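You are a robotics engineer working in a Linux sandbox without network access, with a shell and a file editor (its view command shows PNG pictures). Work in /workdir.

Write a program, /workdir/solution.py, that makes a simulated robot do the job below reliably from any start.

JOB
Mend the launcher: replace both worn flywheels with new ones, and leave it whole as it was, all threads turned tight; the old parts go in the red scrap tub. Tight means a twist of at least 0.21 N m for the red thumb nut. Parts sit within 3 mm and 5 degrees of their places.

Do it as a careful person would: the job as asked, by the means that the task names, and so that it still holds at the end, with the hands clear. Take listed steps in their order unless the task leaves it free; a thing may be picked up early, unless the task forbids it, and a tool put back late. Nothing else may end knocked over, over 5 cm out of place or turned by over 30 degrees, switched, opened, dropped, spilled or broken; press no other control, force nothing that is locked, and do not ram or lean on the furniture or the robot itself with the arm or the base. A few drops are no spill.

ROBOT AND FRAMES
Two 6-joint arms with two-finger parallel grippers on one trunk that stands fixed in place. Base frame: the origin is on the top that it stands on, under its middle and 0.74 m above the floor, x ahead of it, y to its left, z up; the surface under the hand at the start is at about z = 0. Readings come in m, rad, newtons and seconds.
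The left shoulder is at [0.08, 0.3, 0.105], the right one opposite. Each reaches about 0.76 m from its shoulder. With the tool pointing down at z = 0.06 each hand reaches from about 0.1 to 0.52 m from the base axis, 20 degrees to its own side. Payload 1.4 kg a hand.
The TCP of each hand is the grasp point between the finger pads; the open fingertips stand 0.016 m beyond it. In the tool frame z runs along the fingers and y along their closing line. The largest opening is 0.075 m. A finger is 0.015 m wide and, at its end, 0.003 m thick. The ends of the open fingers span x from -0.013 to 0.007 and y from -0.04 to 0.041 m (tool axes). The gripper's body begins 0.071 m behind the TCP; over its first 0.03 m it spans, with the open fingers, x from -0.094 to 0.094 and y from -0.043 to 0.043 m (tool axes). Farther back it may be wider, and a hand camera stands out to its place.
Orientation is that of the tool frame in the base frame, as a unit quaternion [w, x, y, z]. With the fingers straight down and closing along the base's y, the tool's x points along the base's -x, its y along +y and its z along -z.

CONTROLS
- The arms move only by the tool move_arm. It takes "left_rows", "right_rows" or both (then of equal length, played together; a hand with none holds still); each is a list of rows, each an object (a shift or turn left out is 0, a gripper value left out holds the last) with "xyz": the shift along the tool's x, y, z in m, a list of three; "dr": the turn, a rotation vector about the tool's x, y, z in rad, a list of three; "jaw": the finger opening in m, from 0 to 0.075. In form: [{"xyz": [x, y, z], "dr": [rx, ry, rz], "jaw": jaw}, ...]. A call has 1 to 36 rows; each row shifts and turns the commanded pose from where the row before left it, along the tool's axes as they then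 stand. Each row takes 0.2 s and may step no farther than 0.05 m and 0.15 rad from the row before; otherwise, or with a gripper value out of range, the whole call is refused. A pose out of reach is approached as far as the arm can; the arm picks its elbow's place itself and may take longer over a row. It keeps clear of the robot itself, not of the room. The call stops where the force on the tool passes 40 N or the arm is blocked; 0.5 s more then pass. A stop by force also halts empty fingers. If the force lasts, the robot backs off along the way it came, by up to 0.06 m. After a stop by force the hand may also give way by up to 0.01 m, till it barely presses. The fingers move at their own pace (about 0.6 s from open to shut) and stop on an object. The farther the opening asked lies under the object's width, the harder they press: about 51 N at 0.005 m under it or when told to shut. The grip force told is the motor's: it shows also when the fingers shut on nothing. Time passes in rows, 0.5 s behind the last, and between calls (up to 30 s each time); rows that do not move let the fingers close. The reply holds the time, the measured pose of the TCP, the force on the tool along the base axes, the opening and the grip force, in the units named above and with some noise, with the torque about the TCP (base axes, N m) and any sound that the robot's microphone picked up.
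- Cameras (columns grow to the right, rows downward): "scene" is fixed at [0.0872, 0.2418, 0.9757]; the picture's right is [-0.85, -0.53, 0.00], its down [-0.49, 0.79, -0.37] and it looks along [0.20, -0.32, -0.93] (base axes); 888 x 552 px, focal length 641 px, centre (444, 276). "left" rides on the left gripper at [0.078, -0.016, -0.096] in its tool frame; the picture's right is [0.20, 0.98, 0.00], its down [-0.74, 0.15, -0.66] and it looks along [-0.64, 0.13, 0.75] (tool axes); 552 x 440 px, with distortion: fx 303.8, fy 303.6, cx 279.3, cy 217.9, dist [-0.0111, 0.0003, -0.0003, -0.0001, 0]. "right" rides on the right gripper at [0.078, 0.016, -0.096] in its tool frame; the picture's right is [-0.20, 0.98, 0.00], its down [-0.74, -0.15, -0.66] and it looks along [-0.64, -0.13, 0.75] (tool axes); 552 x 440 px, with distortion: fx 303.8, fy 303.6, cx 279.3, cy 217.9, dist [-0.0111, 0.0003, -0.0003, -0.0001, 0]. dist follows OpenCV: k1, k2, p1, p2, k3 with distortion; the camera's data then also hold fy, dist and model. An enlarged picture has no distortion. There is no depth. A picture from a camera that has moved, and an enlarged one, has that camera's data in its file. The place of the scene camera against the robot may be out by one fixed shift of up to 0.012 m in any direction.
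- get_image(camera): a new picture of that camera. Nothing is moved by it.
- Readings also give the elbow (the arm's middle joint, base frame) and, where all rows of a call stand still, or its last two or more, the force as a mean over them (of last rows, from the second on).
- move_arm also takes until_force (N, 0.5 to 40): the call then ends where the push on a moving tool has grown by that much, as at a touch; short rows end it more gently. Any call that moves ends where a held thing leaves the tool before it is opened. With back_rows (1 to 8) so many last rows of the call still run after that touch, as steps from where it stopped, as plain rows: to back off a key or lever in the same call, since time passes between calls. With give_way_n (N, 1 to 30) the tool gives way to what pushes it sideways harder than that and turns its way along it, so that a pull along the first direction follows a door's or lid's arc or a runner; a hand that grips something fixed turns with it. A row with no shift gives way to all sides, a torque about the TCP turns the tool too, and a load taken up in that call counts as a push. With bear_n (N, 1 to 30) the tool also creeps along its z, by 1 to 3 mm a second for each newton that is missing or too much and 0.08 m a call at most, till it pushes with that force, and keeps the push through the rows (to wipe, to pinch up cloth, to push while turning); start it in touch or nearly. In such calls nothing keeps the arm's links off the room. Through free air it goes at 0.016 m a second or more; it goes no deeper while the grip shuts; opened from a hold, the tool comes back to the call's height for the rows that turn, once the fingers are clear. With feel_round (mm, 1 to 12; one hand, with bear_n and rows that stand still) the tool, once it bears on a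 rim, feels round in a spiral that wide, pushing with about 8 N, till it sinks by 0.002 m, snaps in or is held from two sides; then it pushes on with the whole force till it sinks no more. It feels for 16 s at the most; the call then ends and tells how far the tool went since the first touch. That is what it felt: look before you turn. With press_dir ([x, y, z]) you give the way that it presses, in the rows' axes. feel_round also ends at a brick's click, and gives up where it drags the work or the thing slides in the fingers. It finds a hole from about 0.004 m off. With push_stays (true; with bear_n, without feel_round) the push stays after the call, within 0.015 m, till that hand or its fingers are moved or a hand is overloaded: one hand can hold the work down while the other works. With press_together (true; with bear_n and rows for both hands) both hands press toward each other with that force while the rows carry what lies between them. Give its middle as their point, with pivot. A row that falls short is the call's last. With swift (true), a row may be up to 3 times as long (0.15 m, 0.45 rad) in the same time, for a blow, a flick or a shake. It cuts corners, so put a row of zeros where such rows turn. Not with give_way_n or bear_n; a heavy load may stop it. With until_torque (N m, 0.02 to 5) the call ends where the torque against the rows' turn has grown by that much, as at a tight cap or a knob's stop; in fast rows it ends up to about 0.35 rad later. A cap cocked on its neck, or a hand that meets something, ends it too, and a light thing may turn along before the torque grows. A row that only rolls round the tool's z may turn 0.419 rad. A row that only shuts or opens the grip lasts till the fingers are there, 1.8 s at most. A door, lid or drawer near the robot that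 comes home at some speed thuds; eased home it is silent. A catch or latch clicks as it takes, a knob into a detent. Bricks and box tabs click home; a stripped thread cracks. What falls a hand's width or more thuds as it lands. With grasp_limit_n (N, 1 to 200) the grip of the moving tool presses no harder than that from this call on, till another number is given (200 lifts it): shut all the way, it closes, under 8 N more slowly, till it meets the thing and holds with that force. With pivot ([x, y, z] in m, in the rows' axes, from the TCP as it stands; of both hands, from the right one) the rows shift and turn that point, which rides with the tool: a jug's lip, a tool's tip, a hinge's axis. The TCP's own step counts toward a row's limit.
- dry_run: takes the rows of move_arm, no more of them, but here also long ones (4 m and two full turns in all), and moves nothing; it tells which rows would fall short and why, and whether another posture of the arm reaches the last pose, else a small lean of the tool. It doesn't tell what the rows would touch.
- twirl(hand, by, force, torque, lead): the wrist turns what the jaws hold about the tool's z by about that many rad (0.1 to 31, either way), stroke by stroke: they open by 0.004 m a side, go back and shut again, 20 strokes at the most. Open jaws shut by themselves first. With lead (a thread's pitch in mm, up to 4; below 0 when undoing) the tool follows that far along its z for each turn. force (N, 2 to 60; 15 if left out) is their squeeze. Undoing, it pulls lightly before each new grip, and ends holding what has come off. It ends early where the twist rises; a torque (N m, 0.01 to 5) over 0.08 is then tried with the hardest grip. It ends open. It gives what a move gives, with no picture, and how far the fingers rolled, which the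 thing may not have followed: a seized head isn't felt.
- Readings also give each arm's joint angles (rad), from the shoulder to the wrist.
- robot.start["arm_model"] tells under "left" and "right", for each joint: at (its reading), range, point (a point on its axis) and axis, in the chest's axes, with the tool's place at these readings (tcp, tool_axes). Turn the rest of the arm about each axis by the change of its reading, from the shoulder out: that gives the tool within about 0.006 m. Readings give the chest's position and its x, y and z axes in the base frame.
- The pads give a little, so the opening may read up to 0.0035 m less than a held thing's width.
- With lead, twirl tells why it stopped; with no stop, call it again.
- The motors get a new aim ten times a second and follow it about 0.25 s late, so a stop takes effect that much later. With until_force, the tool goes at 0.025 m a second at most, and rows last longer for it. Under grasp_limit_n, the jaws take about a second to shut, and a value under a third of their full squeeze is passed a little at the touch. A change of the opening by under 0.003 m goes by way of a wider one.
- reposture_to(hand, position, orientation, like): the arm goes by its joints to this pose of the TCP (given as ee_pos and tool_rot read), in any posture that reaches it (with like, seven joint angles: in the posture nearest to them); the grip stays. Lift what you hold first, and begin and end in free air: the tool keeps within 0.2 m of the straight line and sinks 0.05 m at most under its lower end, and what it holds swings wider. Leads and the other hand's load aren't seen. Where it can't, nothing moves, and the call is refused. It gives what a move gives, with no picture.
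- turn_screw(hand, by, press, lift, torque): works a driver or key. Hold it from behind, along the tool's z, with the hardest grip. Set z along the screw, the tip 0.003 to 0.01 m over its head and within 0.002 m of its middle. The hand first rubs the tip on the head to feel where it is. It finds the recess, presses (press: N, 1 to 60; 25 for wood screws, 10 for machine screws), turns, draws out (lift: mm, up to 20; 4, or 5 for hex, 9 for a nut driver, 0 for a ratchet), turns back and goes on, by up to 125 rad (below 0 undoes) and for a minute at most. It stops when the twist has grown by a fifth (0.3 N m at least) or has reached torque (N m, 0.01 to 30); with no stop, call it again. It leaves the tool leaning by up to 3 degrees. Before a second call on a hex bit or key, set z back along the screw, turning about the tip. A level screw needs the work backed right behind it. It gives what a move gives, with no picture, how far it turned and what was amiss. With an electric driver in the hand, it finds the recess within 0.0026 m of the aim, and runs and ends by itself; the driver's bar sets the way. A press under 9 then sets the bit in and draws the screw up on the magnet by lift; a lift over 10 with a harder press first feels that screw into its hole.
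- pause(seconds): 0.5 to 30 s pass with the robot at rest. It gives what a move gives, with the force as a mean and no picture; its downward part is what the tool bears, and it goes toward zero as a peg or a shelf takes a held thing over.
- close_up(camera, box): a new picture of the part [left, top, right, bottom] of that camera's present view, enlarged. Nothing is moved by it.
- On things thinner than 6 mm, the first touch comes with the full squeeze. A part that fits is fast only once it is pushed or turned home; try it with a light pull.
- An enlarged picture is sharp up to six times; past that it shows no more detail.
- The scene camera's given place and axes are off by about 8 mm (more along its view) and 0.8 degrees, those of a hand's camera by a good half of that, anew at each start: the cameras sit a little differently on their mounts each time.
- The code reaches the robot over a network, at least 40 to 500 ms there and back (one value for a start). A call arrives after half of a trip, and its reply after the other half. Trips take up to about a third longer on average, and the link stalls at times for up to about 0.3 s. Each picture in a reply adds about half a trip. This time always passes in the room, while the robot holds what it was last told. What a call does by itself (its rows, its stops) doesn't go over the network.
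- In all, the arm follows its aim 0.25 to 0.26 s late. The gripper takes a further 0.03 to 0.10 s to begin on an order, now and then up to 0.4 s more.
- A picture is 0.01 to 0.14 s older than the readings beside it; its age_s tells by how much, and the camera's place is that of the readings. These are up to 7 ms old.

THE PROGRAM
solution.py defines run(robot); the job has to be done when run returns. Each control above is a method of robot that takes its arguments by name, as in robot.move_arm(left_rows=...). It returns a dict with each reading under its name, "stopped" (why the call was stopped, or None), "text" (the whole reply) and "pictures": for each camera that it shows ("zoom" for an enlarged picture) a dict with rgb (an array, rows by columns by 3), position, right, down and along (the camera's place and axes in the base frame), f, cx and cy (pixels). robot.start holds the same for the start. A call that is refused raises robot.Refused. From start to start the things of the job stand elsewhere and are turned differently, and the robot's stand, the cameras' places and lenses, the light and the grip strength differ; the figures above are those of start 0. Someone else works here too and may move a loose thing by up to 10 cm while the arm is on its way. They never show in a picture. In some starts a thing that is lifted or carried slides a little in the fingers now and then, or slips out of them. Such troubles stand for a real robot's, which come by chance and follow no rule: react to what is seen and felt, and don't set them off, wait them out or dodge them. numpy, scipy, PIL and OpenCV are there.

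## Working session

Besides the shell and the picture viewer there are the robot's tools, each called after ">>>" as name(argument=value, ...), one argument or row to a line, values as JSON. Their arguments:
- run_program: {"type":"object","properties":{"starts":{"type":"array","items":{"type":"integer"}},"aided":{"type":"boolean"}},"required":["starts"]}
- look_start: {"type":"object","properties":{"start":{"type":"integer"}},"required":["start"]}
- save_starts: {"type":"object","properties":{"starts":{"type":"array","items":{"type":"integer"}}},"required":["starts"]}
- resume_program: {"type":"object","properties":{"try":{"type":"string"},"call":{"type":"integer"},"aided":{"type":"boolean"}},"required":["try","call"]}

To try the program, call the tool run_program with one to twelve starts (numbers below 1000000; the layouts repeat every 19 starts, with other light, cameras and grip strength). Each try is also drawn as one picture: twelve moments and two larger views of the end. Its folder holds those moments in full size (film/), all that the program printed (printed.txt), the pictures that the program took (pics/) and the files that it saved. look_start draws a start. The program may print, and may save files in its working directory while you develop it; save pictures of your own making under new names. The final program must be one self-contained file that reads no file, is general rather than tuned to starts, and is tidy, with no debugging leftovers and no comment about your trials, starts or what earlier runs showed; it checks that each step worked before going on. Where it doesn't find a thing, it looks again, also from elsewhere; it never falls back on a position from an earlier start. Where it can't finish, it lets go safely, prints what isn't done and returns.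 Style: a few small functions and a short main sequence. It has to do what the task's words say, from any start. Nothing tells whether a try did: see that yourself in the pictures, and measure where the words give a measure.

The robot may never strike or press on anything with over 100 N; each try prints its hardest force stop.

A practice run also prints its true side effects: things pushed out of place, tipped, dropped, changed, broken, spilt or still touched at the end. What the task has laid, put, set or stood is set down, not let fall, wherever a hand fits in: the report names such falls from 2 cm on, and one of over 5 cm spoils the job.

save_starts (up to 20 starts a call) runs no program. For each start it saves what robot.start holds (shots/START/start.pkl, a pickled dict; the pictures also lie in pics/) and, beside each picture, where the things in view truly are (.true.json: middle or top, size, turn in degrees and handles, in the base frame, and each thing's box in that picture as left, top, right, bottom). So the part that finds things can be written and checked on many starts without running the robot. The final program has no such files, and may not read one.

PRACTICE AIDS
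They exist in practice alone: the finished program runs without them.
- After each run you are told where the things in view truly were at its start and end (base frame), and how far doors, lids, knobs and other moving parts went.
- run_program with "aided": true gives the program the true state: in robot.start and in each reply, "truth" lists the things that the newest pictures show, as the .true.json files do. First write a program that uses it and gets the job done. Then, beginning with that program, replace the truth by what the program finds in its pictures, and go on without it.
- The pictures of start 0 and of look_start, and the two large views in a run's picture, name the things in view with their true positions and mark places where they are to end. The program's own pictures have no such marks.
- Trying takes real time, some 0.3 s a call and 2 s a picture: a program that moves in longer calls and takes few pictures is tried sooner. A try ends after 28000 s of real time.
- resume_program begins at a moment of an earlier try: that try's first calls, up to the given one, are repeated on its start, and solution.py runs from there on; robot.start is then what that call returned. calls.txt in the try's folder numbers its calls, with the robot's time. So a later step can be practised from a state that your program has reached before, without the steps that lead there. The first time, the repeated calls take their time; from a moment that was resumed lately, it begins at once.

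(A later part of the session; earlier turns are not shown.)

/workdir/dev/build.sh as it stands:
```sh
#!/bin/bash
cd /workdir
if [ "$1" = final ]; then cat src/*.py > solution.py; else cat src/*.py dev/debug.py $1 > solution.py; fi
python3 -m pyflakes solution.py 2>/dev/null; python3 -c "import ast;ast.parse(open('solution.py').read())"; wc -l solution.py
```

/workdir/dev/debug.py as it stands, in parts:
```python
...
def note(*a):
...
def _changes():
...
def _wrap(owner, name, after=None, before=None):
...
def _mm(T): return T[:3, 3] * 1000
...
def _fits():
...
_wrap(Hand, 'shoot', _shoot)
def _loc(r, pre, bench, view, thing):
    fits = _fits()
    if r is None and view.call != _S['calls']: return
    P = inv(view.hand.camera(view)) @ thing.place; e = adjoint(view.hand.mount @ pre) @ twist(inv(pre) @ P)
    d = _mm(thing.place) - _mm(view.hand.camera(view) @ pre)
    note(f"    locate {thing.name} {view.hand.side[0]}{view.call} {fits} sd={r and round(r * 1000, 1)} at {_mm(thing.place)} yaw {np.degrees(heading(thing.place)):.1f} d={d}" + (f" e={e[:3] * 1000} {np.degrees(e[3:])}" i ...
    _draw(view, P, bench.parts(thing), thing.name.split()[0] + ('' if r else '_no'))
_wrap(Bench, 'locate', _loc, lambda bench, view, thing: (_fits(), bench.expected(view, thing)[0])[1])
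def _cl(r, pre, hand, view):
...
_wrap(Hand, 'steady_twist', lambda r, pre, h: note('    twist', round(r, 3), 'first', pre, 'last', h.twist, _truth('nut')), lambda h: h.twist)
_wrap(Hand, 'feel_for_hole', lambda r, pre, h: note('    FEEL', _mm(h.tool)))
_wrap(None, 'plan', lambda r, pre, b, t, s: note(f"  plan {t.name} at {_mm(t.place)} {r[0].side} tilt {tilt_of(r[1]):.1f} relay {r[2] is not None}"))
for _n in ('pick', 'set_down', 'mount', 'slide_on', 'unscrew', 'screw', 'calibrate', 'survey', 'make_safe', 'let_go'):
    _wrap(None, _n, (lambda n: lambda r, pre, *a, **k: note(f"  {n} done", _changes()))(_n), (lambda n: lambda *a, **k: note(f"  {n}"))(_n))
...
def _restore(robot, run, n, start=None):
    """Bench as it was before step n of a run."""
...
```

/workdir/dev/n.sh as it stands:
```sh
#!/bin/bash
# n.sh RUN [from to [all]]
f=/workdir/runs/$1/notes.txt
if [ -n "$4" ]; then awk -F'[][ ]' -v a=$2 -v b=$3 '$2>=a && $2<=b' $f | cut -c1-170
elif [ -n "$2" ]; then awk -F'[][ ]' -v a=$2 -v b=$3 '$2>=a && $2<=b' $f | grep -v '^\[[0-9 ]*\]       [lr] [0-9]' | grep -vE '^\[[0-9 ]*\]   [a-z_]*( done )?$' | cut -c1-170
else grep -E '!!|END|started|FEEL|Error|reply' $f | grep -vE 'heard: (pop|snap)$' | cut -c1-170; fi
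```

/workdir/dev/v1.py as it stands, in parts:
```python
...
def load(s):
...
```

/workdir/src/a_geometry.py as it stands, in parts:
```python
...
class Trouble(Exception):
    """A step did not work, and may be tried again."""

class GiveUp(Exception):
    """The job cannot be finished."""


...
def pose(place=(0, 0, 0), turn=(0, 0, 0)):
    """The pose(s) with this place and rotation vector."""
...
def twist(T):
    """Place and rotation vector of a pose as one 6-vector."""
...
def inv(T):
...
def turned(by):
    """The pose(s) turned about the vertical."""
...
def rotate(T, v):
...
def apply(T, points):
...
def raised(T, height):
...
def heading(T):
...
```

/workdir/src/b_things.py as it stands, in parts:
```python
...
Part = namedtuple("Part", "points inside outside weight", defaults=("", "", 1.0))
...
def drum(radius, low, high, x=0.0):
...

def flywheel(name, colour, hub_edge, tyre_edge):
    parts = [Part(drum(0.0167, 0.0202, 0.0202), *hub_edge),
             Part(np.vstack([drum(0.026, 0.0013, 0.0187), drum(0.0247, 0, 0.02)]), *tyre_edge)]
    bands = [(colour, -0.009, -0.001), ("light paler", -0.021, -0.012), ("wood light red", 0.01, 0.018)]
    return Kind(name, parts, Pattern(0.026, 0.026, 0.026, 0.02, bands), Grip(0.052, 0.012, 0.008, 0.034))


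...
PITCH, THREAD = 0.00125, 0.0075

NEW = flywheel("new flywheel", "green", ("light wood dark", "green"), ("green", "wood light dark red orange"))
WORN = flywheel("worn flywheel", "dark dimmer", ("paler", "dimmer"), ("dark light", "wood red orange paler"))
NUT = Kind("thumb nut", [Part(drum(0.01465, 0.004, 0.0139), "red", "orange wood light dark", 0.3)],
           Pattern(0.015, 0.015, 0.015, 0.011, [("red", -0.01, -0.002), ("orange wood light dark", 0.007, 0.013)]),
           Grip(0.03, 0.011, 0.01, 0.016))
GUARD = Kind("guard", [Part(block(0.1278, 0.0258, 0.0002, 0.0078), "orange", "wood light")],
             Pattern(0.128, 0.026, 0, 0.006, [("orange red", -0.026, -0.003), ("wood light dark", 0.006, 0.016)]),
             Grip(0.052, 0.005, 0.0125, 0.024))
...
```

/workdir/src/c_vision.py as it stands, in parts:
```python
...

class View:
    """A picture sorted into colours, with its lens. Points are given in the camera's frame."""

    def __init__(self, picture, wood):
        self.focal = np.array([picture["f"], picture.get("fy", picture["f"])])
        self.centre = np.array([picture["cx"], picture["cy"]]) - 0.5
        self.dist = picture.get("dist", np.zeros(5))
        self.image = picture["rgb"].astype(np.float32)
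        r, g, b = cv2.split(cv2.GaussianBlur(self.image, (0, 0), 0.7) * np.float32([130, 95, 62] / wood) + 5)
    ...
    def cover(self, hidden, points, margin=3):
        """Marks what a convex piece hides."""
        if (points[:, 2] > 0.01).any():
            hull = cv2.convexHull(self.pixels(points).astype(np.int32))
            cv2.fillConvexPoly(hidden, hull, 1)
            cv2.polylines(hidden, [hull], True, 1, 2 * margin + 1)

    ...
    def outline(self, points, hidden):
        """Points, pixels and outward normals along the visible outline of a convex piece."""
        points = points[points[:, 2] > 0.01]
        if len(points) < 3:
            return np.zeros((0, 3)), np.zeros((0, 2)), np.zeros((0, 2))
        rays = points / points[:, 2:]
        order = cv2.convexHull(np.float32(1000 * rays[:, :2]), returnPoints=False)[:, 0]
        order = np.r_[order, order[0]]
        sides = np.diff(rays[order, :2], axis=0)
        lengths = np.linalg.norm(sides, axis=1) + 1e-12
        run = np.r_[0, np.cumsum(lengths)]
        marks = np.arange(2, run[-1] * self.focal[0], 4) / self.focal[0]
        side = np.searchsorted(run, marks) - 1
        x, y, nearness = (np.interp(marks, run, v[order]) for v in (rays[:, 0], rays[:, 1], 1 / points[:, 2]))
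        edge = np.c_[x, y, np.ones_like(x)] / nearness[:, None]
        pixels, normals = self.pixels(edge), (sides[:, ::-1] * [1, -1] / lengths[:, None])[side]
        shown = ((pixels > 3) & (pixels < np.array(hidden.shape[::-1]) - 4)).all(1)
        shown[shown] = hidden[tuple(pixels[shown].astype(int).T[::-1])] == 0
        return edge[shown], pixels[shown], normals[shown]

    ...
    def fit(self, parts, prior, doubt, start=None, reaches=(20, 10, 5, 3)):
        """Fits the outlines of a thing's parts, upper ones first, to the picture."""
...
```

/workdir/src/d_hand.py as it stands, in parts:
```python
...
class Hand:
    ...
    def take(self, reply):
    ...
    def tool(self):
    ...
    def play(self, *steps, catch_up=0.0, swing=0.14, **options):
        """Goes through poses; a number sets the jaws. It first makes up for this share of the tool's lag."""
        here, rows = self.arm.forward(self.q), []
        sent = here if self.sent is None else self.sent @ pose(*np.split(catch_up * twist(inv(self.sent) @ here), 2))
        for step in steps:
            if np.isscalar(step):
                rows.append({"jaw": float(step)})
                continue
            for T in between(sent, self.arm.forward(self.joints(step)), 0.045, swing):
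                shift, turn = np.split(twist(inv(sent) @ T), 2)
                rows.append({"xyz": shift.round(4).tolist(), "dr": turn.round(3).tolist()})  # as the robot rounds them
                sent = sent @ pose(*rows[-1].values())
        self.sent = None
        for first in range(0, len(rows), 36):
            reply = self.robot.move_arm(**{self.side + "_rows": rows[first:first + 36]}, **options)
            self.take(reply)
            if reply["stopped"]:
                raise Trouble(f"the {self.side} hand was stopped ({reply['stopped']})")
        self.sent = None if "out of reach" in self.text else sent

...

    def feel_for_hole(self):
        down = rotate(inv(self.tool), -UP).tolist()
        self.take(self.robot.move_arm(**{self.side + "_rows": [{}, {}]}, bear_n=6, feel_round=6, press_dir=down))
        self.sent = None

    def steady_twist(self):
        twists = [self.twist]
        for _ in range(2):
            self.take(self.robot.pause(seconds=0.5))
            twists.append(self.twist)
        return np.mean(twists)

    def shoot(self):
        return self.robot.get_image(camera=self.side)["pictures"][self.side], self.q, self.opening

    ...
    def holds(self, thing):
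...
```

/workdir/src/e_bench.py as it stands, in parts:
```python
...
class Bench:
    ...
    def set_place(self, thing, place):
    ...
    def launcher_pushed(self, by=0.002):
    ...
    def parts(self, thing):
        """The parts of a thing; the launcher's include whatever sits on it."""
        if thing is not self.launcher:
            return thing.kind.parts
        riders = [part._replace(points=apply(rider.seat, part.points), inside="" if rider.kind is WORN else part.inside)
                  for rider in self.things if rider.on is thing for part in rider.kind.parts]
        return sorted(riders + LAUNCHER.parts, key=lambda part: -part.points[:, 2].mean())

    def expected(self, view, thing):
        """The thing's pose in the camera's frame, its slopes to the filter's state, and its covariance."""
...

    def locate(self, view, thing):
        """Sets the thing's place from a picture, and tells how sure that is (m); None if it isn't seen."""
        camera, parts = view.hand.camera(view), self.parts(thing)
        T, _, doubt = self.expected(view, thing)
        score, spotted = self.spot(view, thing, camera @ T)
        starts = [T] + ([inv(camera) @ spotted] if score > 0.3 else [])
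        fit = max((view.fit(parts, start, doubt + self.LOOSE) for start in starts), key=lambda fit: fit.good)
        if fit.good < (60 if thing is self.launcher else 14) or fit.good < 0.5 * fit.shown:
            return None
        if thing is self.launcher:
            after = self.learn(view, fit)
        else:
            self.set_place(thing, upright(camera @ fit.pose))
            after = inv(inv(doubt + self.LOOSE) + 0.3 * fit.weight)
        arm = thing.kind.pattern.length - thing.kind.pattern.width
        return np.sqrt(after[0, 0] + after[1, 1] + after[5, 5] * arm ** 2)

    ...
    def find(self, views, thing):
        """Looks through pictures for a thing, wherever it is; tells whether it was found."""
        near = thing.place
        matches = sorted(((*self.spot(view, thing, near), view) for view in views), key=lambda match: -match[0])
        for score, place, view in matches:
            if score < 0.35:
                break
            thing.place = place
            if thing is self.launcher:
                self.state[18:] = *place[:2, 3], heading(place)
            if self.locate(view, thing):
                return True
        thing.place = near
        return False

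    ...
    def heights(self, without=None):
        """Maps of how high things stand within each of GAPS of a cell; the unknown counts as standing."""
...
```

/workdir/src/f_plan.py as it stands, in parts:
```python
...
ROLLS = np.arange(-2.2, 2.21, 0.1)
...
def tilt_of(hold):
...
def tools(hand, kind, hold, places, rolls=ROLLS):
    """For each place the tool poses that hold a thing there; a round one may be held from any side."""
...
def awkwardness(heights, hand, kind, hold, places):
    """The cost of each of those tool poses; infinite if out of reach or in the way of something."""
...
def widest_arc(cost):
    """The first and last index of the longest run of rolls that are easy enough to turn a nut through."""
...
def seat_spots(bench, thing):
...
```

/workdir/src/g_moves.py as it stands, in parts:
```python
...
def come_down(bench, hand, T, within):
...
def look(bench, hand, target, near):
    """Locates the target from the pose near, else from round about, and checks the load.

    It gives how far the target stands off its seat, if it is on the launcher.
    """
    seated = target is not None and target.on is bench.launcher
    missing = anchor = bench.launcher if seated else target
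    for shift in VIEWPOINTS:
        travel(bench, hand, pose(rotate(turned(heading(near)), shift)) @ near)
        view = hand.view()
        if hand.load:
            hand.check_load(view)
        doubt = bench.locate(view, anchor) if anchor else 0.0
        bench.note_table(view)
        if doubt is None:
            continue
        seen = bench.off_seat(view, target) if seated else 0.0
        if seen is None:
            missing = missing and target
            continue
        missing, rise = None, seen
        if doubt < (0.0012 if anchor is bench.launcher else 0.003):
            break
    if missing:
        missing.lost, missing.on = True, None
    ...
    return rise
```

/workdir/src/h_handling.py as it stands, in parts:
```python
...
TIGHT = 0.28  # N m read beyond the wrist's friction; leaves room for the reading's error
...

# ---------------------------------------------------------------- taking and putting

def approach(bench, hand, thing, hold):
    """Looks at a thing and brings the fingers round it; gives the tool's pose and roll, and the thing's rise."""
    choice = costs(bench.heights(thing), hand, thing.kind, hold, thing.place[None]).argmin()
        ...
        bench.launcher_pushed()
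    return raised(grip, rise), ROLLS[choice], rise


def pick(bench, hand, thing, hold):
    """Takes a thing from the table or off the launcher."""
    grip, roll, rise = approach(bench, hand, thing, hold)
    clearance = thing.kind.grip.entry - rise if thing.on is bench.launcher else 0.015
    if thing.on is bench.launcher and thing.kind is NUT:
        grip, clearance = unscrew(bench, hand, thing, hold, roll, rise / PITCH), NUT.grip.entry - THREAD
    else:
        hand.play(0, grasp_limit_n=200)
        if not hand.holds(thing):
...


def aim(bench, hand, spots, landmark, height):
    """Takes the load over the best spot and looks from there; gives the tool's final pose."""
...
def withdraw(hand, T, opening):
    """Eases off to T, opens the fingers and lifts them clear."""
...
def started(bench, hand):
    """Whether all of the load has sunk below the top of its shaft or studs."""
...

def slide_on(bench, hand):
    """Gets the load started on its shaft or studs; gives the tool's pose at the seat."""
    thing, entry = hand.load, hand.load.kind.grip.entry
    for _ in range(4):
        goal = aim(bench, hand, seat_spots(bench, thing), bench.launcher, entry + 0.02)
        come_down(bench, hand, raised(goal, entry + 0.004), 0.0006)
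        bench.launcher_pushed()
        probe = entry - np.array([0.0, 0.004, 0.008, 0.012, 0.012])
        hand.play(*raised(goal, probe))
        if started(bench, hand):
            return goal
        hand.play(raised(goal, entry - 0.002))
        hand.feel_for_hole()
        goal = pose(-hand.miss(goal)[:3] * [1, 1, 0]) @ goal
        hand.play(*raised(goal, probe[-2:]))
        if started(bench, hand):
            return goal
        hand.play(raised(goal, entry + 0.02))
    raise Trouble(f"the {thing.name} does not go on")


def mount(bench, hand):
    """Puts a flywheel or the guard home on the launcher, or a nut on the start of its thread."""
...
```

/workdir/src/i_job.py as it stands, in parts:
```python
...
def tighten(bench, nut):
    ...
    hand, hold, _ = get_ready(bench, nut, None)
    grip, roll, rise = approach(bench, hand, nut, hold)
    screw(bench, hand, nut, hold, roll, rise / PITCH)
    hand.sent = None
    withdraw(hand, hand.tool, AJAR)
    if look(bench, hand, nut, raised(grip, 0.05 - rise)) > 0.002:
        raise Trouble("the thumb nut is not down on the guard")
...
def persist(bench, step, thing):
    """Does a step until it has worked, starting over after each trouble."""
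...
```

View /tmp/a.png

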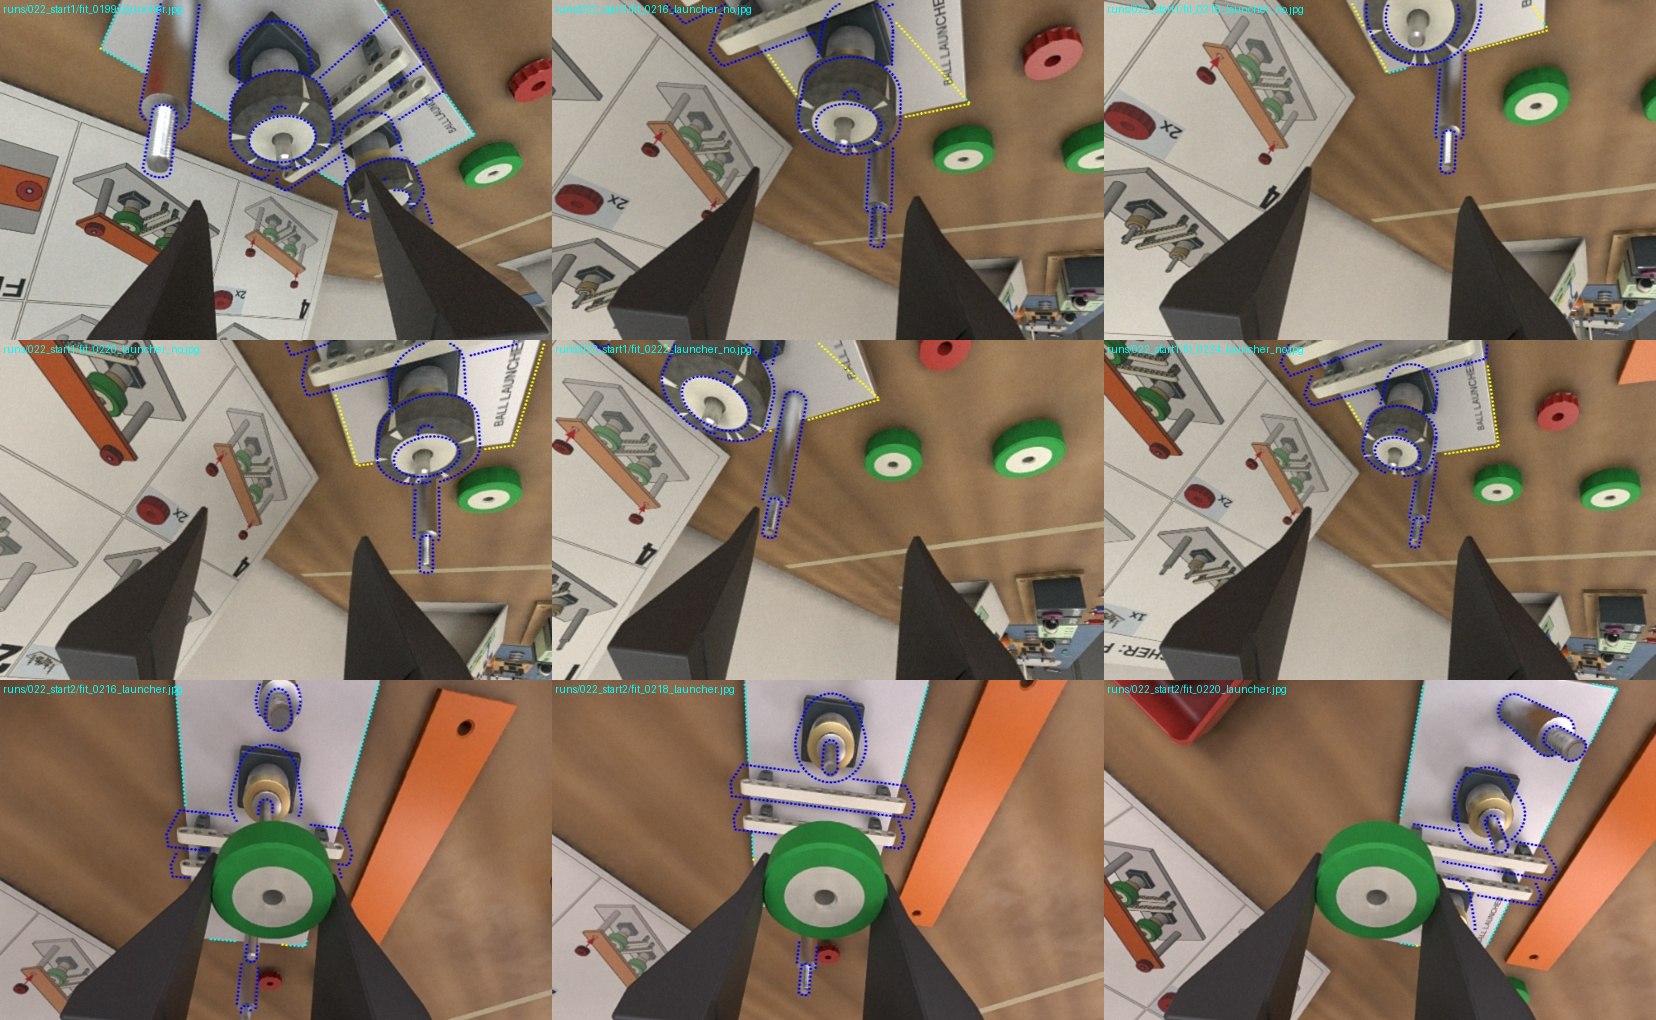

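```bash
cd /workdir; python3 - <<'EOF'
import re
def sub(path, old, new):
    s = open(path).read(); assert s.count(old) == 1, (path, old, s.count(old)); open(path, 'w').write(s.replace(old, new))

c = 'src/c_vision.py'
sub(c, '''class View:''', '''def in_front(points, near=0.02):
    """A convex piece, cut off just before the lens."""
    kept, cut = points[points[:, 2] > near, None], points[points[:, 2] <= near]
    ends = kept + (cut - kept) * (near - kept[..., 2:]) / (cut - kept)[..., 2:]
    return np.vstack([kept[:, 0], ends.reshape(-1, 3)])


class View:''')
sub(c, '''        if (points[:, 2] > 0.01).any():
            hull''', '''        points = in_front(points)
        if len(points):
            hull''')
sub(c, '''        points = points[points[:, 2] > 0.01]
''', '''        points = in_front(points)
''')

e = 'src/e_bench.py'
sub(e, '''        riders = [part._replace(points=apply(rider.seat, part.points), inside="" if rider.kind is WORN else part.inside)
''', '''        riders = [part._replace(points=apply(rider.seat, part.points))
''')
sub(e, '''    def locate(self, view, thing):
        """Sets the thing's place from a picture, and tells how sure that is (m); None if it isn't seen."""
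''', '''    def locate(self, view, thing, close=False):
        """Sets the thing's place from a picture, and tells how sure that is (m); None if it isn't seen.

        From close by, a little of the launcher's outline will do if it is where it was expected.
        """
''')
sub(e, '''        if fit.good < (60 if thing is self.launcher else 14) or fit.good < 0.5 * fit.shown:
''', '''        as_expected = close and np.linalg.norm(twist(inv(T) @ fit.pose)[:3]) < 0.015
        if fit.good < max(0.5 * fit.shown, 60 if thing is self.launcher and not as_expected else 14):
''')
sub(e, '''                self.state[18:] = *place[:2, 3], heading(place)
''', '''                self.state[18:] = *place[:2, 3], heading(place)
                self.launcher_pushed(0.01)
''')
sub('src/g_moves.py', 'bench.locate(view, anchor) if', 'bench.locate(view, anchor, close=True) if')
sub('src/b_things.py', '''def flywheel(name, colour, hub_edge, tyre_edge):
    parts = [Part(drum(0.0167, 0.0202, 0.0202), *hub_edge),
             Part(np.vstack([drum(0.026, 0.0013, 0.0187), drum(0.0247, 0, 0.02)]), *tyre_edge)]''',
'''def flywheel(name, colour, hub_edge, tyre_edge, weight):
    parts = [Part(drum(0.0167, 0.0202, 0.0202), *hub_edge, weight),
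             Part(np.vstack([drum(0.026, 0.0013, 0.0187), drum(0.0247, 0, 0.02)]), *tyre_edge, weight)]''')
sub('src/b_things.py', '''("green", "wood light dark red orange"))''', '''("green", "wood light dark red orange"), 1.0)''')
sub('src/b_things.py', '''("dark light", "wood red orange paler"))''', '''("dark light", "wood red orange paler"), 0.3)''')

d = 'src/d_hand.py'
s = open(d).read()
a, b = s.index('    def feel_for_hole'), s.index('    def shoot')
s = s[:a] + '''    def steady_twist(self):
        self.take(self.robot.pause(seconds=0.5))
        return self.twist

''' + s[b:]
s = s.replace('''                raise Trouble(f"the {self.side} hand was stopped ({reply['stopped']})")''', '''                raise Stopped(f"the {self.side} hand was stopped ({reply['stopped']})")''')
open(d, 'w').write(s)
sub('src/a_geometry.py', '''class GiveUp(Exception):''', '''class Stopped(Trouble):
    """A move ended early."""


class GiveUp(Exception):''')

h = 'src/h_handling.py'
s = open(h).read()
a, b = s.index('TIGHT = '), s.index('# ---------------------------------------------------------------- taking and putting')
s = s[:a] + '''TIGHT = 0.3  # N m read beyond the wrist's friction; leaves room for the reading's error
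AJAR = 0.042
FULL_GRIP = 200
SLIPPING_GRIP = 30  # lets the nut slip in the fingers long before its thread could strip


class Spanner:
    """A hand at a nut on its stud. It keeps count of how many turns the nut stands off its seat."""

    def __init__(self, bench, hand, nut, hold, rise):
        self.hand, self.nut, self.hold, self.turns = hand, nut, hold, rise / PITCH
        cost = awkwardness(bench.heights(nut), hand, NUT, hold, seat_spots(bench, nut))[0]
        self.low, self.high = ROLLS[list(widest_arc(cost))]
        if self.high - self.low < 0.4:
            raise Trouble("there is no room to turn the thumb nut")

    def poses(self, rolls, turns):
        return raised(tools(self.hand, NUT, self.hold, self.nut.place, rolls), np.clip(PITCH * turns, 0, THREAD))

    @property
    def roll(self):
        return twist(self.hand.tool @ inv(self.poses(0.0, 0.0)))[5]

    def stroke(self, to, squeeze=None, **options):
        """Rolls about the stud, with the nut gripped or, given no squeeze, with the jaws ajar."""
        hand, start = self.hand, self.roll
        rolls = np.linspace(start, to, int(abs(to - start) * (1 + 4 * tilt_of(self.hold)) / 0.42) + 2)[1:]
        gain = 1 / (2 * np.pi) if squeeze else 0.0
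        way = self.poses(rolls, self.turns + gain * (rolls - start))
        try:
            hand.play(0 if squeeze else AJAR, *way, swing=0.44, swift=True, grasp_limit_n=squeeze or FULL_GRIP, **options)
        finally:
            self.turns += gain * (self.roll - start)
        if squeeze and not hand.holds(self.nut):
            raise Trouble("the thumb nut is not between the fingers")
        return way[-1]

    def unscrew(self):
        """Turns the nut off its thread; ends holding it, and gives the tool's pose."""
        while self.turns < 10:
            top = self.stroke(self.high, FULL_GRIP)
            if PITCH * self.turns > THREAD + 0.0003:
                height = self.hand.tool[2, 3]
                self.hand.play(raised(top, 0.008), raised(top, 0.008))
                if self.hand.tool[2, 3] - height > 0.0035:
                    return top
                self.hand.play(top)
            self.stroke(self.low)
        raise Trouble("the thumb nut does not come off")

    def turn_tight(self):
        """Turns the nut on in small steps with the full grip; tells whether it came to stand up to TIGHT."""
        rolls = np.arange(min(self.high, (self.low + self.high) / 2 + 0.45), self.low, -0.06)[:13]
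        self.stroke(rolls[0])
        self.hand.play(*self.poses(rolls[1:3], self.turns))
        friction = self.hand.steady_twist()
        for T in self.poses(rolls[3:], self.turns):
            self.hand.play(0, T, grasp_limit_n=FULL_GRIP)
            if self.hand.steady_twist() - friction > TIGHT and self.hand.holds(self.nut):
                return True
        return False

    def screw(self):
        """Runs the nut down its stud and turns it tight."""
        for _ in range(int(12 * 2 * np.pi / (self.high - self.low))):
            self.stroke(self.high)
            try:
                self.stroke(self.low, SLIPPING_GRIP, until_torque=0.2)
                seated = self.turns < -2
            except Stopped:
                seated = True
            if seated and self.turn_tight():
                return
        raise Trouble("the thumb nut does not get tight")


''' + s[b:]
open(h, 'w').write(s)
sub(h, '''"""Looks at a thing and brings the fingers round it; gives the tool's pose and roll, and the thing's rise."""''', '''"""Looks at a thing and brings the fingers round it; gives the tool's pose and the thing's rise off its seat."""''')
sub(h, 'return raised(grip, rise), ROLLS[choice], rise', 'return raised(grip, rise), rise')
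sub(h, 'grip, roll, rise = approach', 'grip, rise = approach')
sub(h, 'unscrew(bench, hand, thing, hold, roll, rise / PITCH)', 'Spanner(bench, hand, thing, hold, rise).unscrew()')
sub(h, 'hand.play(0, grasp_limit_n=200)', 'hand.play(0, grasp_limit_n=FULL_GRIP)')
s = open(h).read()
a, b = s.index('def slide_on'), s.index('def mount')
s = s[:a] + '''def slide_on(bench, hand):
    """Gets the load started on its shaft or studs, aiming ever farther round; gives the tool's pose at the seat."""
    thing, entry = hand.load, hand.load.kind.grip.entry
    pace = np.array([0.0018, 0.0007, 0] if thing.kind is GUARD else [0.0011, 0.0011, 0])
    for k in range(12):
        goal = aim(bench, hand, seat_spots(bench, thing), bench.launcher, entry + 0.02)
        goal = pose(rotate(bench.launcher.place, pace * np.sqrt(k) * turned(2.4 * k)[:3, 0])) @ goal
        come_down(bench, hand, raised(goal, entry + 0.004), 0.0006)
        bench.launcher_pushed()
        for depths in ((0.0, 0.004, 0.008, 0.012, 0.012), (0.016, 0.02, 0.02)):
            hand.play(*raised(goal, entry - np.array(depths)))
            if started(bench, hand):
                return goal
        hand.play(raised(goal, entry + 0.02))
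    raise Trouble(f"the {thing.name} does not go on")


''' + s[b:]
open(h, 'w').write(s)
i = 'src/i_job.py'
sub(i, '''    grip, roll, rise = approach(bench, hand, nut, hold)
    screw(bench, hand, nut, hold, roll, rise / PITCH)
    hand.sent = None
    withdraw(hand, hand.tool, AJAR)
''', '''    grip, rise = approach(bench, hand, nut, hold)
    Spanner(bench, hand, nut, hold, rise).screw()
    withdraw(hand, hand.tool, AJAR)
''')

g = 'dev/debug.py'
sub(g, "_wrap(Hand, 'feel_for_hole', lambda r, pre, h: note('    FEEL', _mm(h.tool)))\n", """for _n in ('unscrew', 'screw', 'turn_tight'):
    _wrap(Spanner, _n, (lambda n: lambda r, pre, s: note(f"  {n} done {r if n == 'turn_tight' else ''} turns {s.turns:.1f}", _changes()))(_n), (lambda n: lambda s: note(f"  {n} turns {s.turns:.1f} arc {s.low:.1f} {s.high:.1f}", _changes()))(_n))
""")
sub(g, "'slide_on', 'unscrew', 'screw', 'calibrate'", "'slide_on', 'calibrate'")
sub(g, "def _loc(r, pre, bench, view, thing):", "def _loc(r, pre, bench, view, thing, **k):")
sub(g, "lambda bench, view, thing: (_fits()", "lambda bench, view, thing, **k: (_fits()")
EOF
dev/build.sh; cat dev/base.py; cat dev/v3.py
```

```text
1433 solution.py
import pickle,sys,time,glob
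for f in sorted(glob.glob('/workdir/src/*.py')): exec(compile(open(f).read(),f,'exec'))
np.set_printoptions(precision=3,suppress=True,linewidth=200)
def draw(view,T,parts,im=None):
    if im is None:
        im=view.image.astype(np.uint8);im[view.hidden>0]=im[view.hidden>0]//2+np.uint8([0,0,50])
    hidden=view.hidden.copy()
    for p in parts:
        e,u,n=view.outline(apply(T,p.points),hidden);view.cover(hidden,apply(T,p.points))
        ok=np.zeros(len(u),bool)
        if p.inside and len(u):
            w,ok=view.borders(p,u,n,3);ok&=np.linalg.norm(w-u,axis=1)<1.2
        for a,o in zip(u,ok): cv2.circle(im,tuple(np.rint(a*16).astype(int).tolist()),12,((0,255,255) if o else (255,255,0)) if p.inside else (0,0,255),-1,cv2.LINE_AA,4)
    return im
class Fake:
    def __init__(s,n): s.start=pickle.load(open(f'/workdir/shots/{n%19}/start.pkl','rb'))
def grid(ims,cols,path='/tmp/a.png'):
    ims=list(ims)
    while len(ims)%cols: ims.append(ims[0]*0)
    cv2.imwrite(path,np.vstack([np.hstack(ims[i:i+cols]) for i in range(0,len(ims),cols)])[...,::-1])
def shots(run):
    out=[]
    with open(f'/workdir/runs/{run}/shots.pkl','rb') as f:
        while True:
            try: out.append(pickle.load(f))
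            except EOFError: return {s['call']:s for s in out}
PAL=dict(orange=(255,150,0),red=(220,0,0),green=(0,200,0),wood=(150,110,60),light=(255,255,255),dark=(30,30,90))
def classes(view):
    im=np.zeros(view.image.shape,np.uint8)
    for k,c in PAL.items():
        if k in view.colours: im[view.colours[k]]=c
    return im
exec(open('/workdir/dev/base.py').read())
import collections
K={'new flywheel':(NEW,0.01),'worn flywheel':(WORN,0.01),'red thumb nut':(NUT,0.007),'wheel guard':(GUARD,0.004),'scrap tub':(TUB,0.018)}
res=collections.defaultdict(list); ims=collections.defaultdict(list)
for run in sys.argv[1:]:
    S=shots(run); B=Bench(Fake(int(run.split('start')[1])))
    for c,s in S.items():
        if c<58 or s['wood'] is None or not s['truth']: continue
        H=B.hands[s['side']=='right']; H.errors=s['errors']; H.mount=s['mount']; H.wood=s['wood']; v=H.view(s['shot']); cam=H.camera(v)
        if s['load']:
            kind=[k for k,_ in K.values() if k.name==s['load']][0]; T=inv(s['hold']@H.mount); A=adjoint(s['hold'])
            f=v.fit(kind.parts,T,A@spread(0.003,0.0004,0.003,0.015,0.06,0.01)@A.T,reaches=(30,15,8,4,3))
            res['held '+kind.name].append((f.good/max(1,f.shown),f.good,c)); ims['held '+kind.name].append(draw(v,f.pose,kind.parts)[:300]); v.cover(v.hidden,apply(f.pose,kind.parts[-1].points),5)
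        for t in s['truth']:
            if t['name'] in K and 'centre' in t:
                kind,h=K[t['name']]; p=np.array(t['centre'])-h*UP
                if p[2]>0.01 or np.linalg.norm(p[:2]-H.at(v.q)[:2,3])>(0.07 if kind is TUB else 0.04): continue
                T=inv(cam)@pose(p,np.radians(t['yaw']+(90 if kind is TUB else 0))*UP)
                f=v.fit(kind.parts,T,B.LOOSE+spread(0.003,0.003,0.003,0.01,0.01,0.01))
                res[kind.name].append((f.good/max(1,f.shown),f.good,c)); ims[kind.name].append(draw(v,f.pose,kind.parts)[:300])
out=[]
for k,r in res.items():
    print(k,' '.join(f'{a:.2f}/{b}' for a,b,c in r)); out+=[ims[k][i] for i in np.argsort([a for a,_,_ in r])[:2]]
grid(out,4)
```

```bash
cd /workdir; python3 - <<'EOF'
p='src/h_handling.py'; s=open(p).read()
s=s.replace("inv(self.poses(0.0, 0.0)))[5]","inv(self.poses([0], 0)[0]))[5]"); open(p,'w').write(s)
EOF
cat > exp/e3.py <<'EOF'
def _run(robot):
    bench = _restore(robot, '022_start0', 9); hand = bench.hands[1]; nut = bench.nuts[0]
    nut.on = bench.launcher; bench.set_place(bench.launcher, bench.launcher.place)
    withdraw(hand, hand.tool, AJAR)
    persist(bench, tighten, nut)
    persist(bench, set_aside, nut)
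    persist(bench, tighten, nut)
EOF
dev/build.sh exp/e3.py
```

```text
1440 solution.py
```

>>> resume_program(
  try="022_start0",
  call=366,
  aided=true,
)

```text
start 0: the program ran to its end; ended at 1066 s after 127 calls; force stops 0; side effects: none; picture: runs/024_start0/film.png
truly, at the start (base frame, m): launcher base middle [0.213, 0.09, 0.062], turned -98.0 degrees; wheel guard middle [0.213, 0.09, 0.104], turned -98.0 degrees; new flywheel middle [0.403, -0.105, 0.01], turned -115.0 degrees; new flywheel middle [0.414, 0.004, 0.01], turned -38.0 degrees; red thumb nut middle [0.228, 0.199, 0.115], turned -98.0 degrees; red thumb nut middle [0.198, -0.019, 0.115], turned -98.0 degrees; worn flywheel middle [0.22, 0.14, 0.069], turned -98.0 degrees; worn flywheel middle [0.206, 0.039, 0.069], turned -98.0 degrees; red scrap tub top [0.332, -0.245, 0.004], turned -90.0 degrees; scrap tub middle [0.332, -0.245, 0.018], turned -90.0 degrees; drum gear middle [0.422, -0.405, 0.018], turned -79.0 degrees; double gear middle [0.337, -0.415, 0.01], turned -73.0 degrees; steel axle middle [0.252, -0.42, 0.035], turned -90.0 degrees; double gear middle [0.412, -0.495, 0.01], turned -56.0 degrees; crank pinion middle [0.332, -0.5, 0.028], turned -90.0 degrees; axle block middle [0.252, -0.465, 0.011], turned -90.0 degrees
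truly, at the end (base frame, m): launcher base middle [0.214, 0.09, 0.062], turned -97.0 degrees; wheel guard middle [0.214, 0.09, 0.104], turned -97.0 degrees; new flywheel middle [0.208, 0.039, 0.069], turned 95.0 degrees; new flywheel middle [0.221, 0.14, 0.069], turned 44.0 degrees; red thumb nut middle [0.22, 0.298, 0.007], turned -51.0 degrees; red thumb nut middle [0.2, -0.019, 0.115], turned -34.0 degrees; worn flywheel middle [0.362, -0.244, 0.014], turned 145.0 degrees; scrap tub middle [0.332, -0.245, 0.018], turned -90.0 degrees; steel axle middle [0.252, -0.42, 0.035], turned -90.0 degrees; launcher leaflet middle [0.63, -0.108, 0.133], turned -89.0 degrees
```

```bash
cd /workdir; dev/n.sh 024_start0 0 130 | grep -v locate | cut -c1-150; dev/n.sh 024_start0 108 127 all | cut -c1-140
```

```text
[3 800] MOVE 0 tighten thumb nut  real 13
[3 800]   plan thumb nut at [199.77 -16.07 108.65] right tilt 0.1 relay False
[6 804]     off_seat thumb nut 37/45,37/45,37/45 -1.1
[10 812]   screw turns -0.0 arc -1.5 1.5 <doubl 337 -415 10 y-73 t0> <launc 213 90 62 y-98 t0> <launc 630 -108 133 y-89 t0> <new f 207 39 69 y95 t0> <
[12 816]       reply stopped in row 5 (right hand): the torque grew by the amount asked; the commanded pose is now the measured one stopped in row 5 (
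[12 816]   turn_tight turns -0.1 arc -1.5 1.5 <thumb 199 -19 115 y-58 t0>
[15 820]     twist 0.0 first 0.06 last 0.0 <red t [220. 298.   7.] -51.0 0> <red t [199. -19. 115.] -58.0 0>
[17 822]     twist 0.21 first 0.25 last 0.21 <red t [220. 298.   7.] -51.0 0> <red t [198. -19. 115.] -60.0 0>
[19 824]     twist 0.32 first 0.38 last 0.32 <red t [220. 298.   7.] -51.0 0> <red t [198. -19. 115.] -63.0 0>
[19 824]   turn_tight done True turns -0.1 <new f 206 39 69 y94 t0> <thumb 198 -19 115 y-63 t0>
[19 824]   screw done  turns -0.1 
[23 828]     off_seat thumb nut 41/45,41/45,41/45 -1.1
[23 828] MOVE 1 set_aside thumb nut  real 82
[23 828]   plan thumb nut at [200.5  -15.2  107.82] right tilt 0.1 relay False
[26 831]     off_seat thumb nut 39/45,39/45,39/45 -1.3
[29 836]   unscrew turns -0.0 arc -1.5 1.5 
[57 920]   unscrew done  turns 6.4 <launc 214 90 62 y-98 t0> <new f 208 39 69 y95 t0> <new f 221 140 69 y44 t0> <thumb 199 -20 128 y75 t0> <wheel 214 
[58 920]   pick done <thumb 199 -20 153 y75 t1>
[60 927]     load thumb nut 30/34 shift [-1.99  0.08  1.04] turn [-0.09  1.27  0.  ]
[66 935]   let_go done <axle  252 -465 11 y-90 t0> <drum  422 -405 18 y-79 t0> <scrap 332 -245 4 y-90 tNone> <steel 252 -480 35 y-90 t0> <thumb 195 -1
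[66 935] MOVE 2 tighten thumb nut  real 380
[66 935]   plan thumb nut at [ 196.72 -124.11   -0.84] right tilt 0.1 relay False
[74 944]   pick done <thumb 195 -127 40 y-90 t1>
[76 949]     load thumb nut 34/35 shift [-0.4   0.09  0.79] turn [-0.06 -0.21  0.  ]
[78 953]     started True -10.4
[78 953]   slide_on done <launc 214 90 62 y-97 t0> <thumb 200 -20 122 y-10 t0>
[82 957]     off_seat thumb nut 40/45,40/45,40/45 6.4
[82 957]   let_go done <thumb 200 -20 123 y-11 t0>
[82 957]   plan thumb nut at [201.94 -15.46 107.87] right tilt 0.1 relay False
[85 959]     off_seat thumb nut 40/46,40/46,40/46 6.5
[88 965]   screw turns 5.2 arc -1.5 1.5 
[114 1050]       reply stopped in row 10 (right hand): the torque grew by the amount asked; the commanded pose is now the measured one stopped in row 
[114 1050]   turn_tight turns -0.9 arc -1.5 1.5 <thumb 200 -19 115 y-27 t0>
[117 1054]     twist 0.01 first 0.01 last 0.01 <red t [220. 298.   7.] -51.0 0> <red t [200. -19. 115.] -27.0 0>
[119 1057]     twist 0.24 first 0.26 last 0.24 <red t [220. 298.   7.] -51.0 0> <red t [200. -19. 115.] -28.0 0>
[121 1059]     twist 0.27 first 0.46 last 0.27 <red t [220. 298.   7.] -51.0 0> <red t [200. -19. 115.] -31.0 0>
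[123 1061]     twist 0.36 first 0.47 last 0.36 <red t [220. 298.   7.] -51.0 0> <red t [200. -19. 115.] -34.0 0>
[123 1061]   turn_tight done True turns -0.9 <thumb 200 -19 115 y-34 t0>
[123 1061]   screw done  turns -0.9 
[127 1065]     off_seat thumb nut 42/45,42/45,42/45 -0.2
[127 1065] END real 724
[108 1030]       r 11 at [200.4 -15.3 128.5] miss [0.7 0.6 0.8] [ 0.3 -0.5 -0.9] f [ 0.6  0.  -0.2] m 0.07 w 28.6 g 30.0
[109 1033]       r 11 at [203.3 -14.  129. ] miss [-0.4 -1.6  0.3] [-0.1  0.3  0.4] f [-0.3  0.1 -0.1] m -0.03 w 42.6 g 0.0
[110 1036]       r 11 at [201.1 -15.3 127.7] miss [0.  0.6 1.1] [ 0.1 -0.2 -0.9] f [2.2 3.2 2.8] m 0.07 w 28.6 g 30.1
[111 1040]       r 11 at [204.5 -13.7 128.3] miss [-1.7 -1.9  0.5] [-0.5  0.3  0.7] f [ 1.1  2.1 -0.2] m -0.05 w 41.7 g 0.0
[112 1043]       r 11 at [200.3 -15.2 127. ] miss [0.8 0.5 1.8] [ 0.5 -0.3 -0.9] f [-0.1 -0.4  1. ] m 0.06 w 29.1 g 30.6
[113 1046]       r 11 at [204.4 -13.9 127.9] miss [-1.5 -1.7  0.9] [-0.2  0.3  0.4] f [1.6 3.6 2.5] m -0.05 w 42.0 g 0.1
[114 1050]       reply stopped in row 10 (right hand): the torque grew by the amount asked; the commanded pose is now the measured one stopp
[114 1050]   turn_tight turns -0.9 arc -1.5 1.5 <thumb 200 -19 115 y-27 t0>
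[115 1052]       r 6 at [204.9 -15.8 129.7] miss [-2.9 -0.3 -0.9] [-0.   0.4 -0.9] f [1.4 2.5 1.1] m -0.08 w 42.3 g 0.1
[116 1053]       r 2 at [201.8 -16.5 129.7] miss [ 0.1  0.4 -1. ] [ 0.3  0.3 -1.8] f [-0.4  0.4 -0.9] m 0.01 w 42.3 g 0.0
[117 1054]     twist 0.01 first 0.01 last 0.01 <red t [220. 298.   7.] -51.0 0> <red t [200. -19. 115.] -27.0 0>
[118 1056]       r 2 at [202.2 -16.7 129.6] miss [-0.4  0.6 -0.8] [ 0.4  0.4 -3.9] f [ 0.2 -1.   0. ] m 0.26 w 28.3 g 50.7
[119 1057]     twist 0.24 first 0.26 last 0.24 <red t [220. 298.   7.] -51.0 0> <red t [200. -19. 115.] -28.0 0>
[120 1058]       r 2 at [202.2 -16.8 129.7] miss [-0.5  0.8 -0.9] [ 0.3  0.4 -4.2] f [3.  2.5 2.7] m 0.46 w 28.3 g 51.0
[121 1059]     twist 0.27 first 0.46 last 0.27 <red t [220. 298.   7.] -51.0 0> <red t [200. -19. 115.] -31.0 0>
[122 1060]       r 2 at [202.5 -16.9 129.4] miss [-0.8  0.9 -0.6] [ 0.4  0.3 -4.6] f [ 0.2 -3.2  0.7] m 0.47 w 28.3 g 51.0
[123 1061]     twist 0.36 first 0.47 last 0.36 <red t [220. 298.   7.] -51.0 0> <red t [200. -19. 115.] -34.0 0>
[123 1061]   turn_tight done True turns -0.9 <thumb 200 -19 115 y-34 t0>
[123 1061]   screw done  turns -0.9 
[124 1063]       r 2 at [202.9 -17.4 129.4] miss [-0.3  0.4 -0. ] [ 0.2  0.  -1.6] f [-0.2 -2.1 -0.7] m -0.02 w 42.3 g 0.1
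[125 1064]       r 3 at [202.6 -18.9 169.1] miss [-0.   1.9  0.3] [ 0.1  0.3 -1.6] f [-1.5 -2.  -1.7] m 0.03 w 75.0 g 0.0
[126 1065]       r 3 at [201.  -15.5 178.2] miss [ 0.6 -0.4  0.5] [ 0.1  0.2 -1.4] f [1.  2.2 1.3] m 0.04 w 75.0 g 0.0
[127 1065]     locate launcher r127 232/253,232/253,231/252 sd=0.4 at [216.98  93.33  -0.42] yaw 82.6 d=[ 1.08 -0.82 -0.45] e=[ 0.44 -0.84  
[127 1065]     off_seat thumb nut 42/45,42/45,42/45 -0.2
[127 1065] END real 724
```

```bash
cd /workdir; sed -i 's/^TIGHT = 0.3 /TIGHT = 0.35 /' src/h_handling.py; grep -n '^TIGHT' src/h_handling.py; dev/build.sh; nproc; df -h . | tail -1; du -sh runs
```

```text
5:TIGHT = 0.35  # N m read beyond the wrist's friction; leaves room for the reading's error
1433 solution.py
2
/dev/vda        252G  2.8G   79G   4% /
1.3G	runs
```

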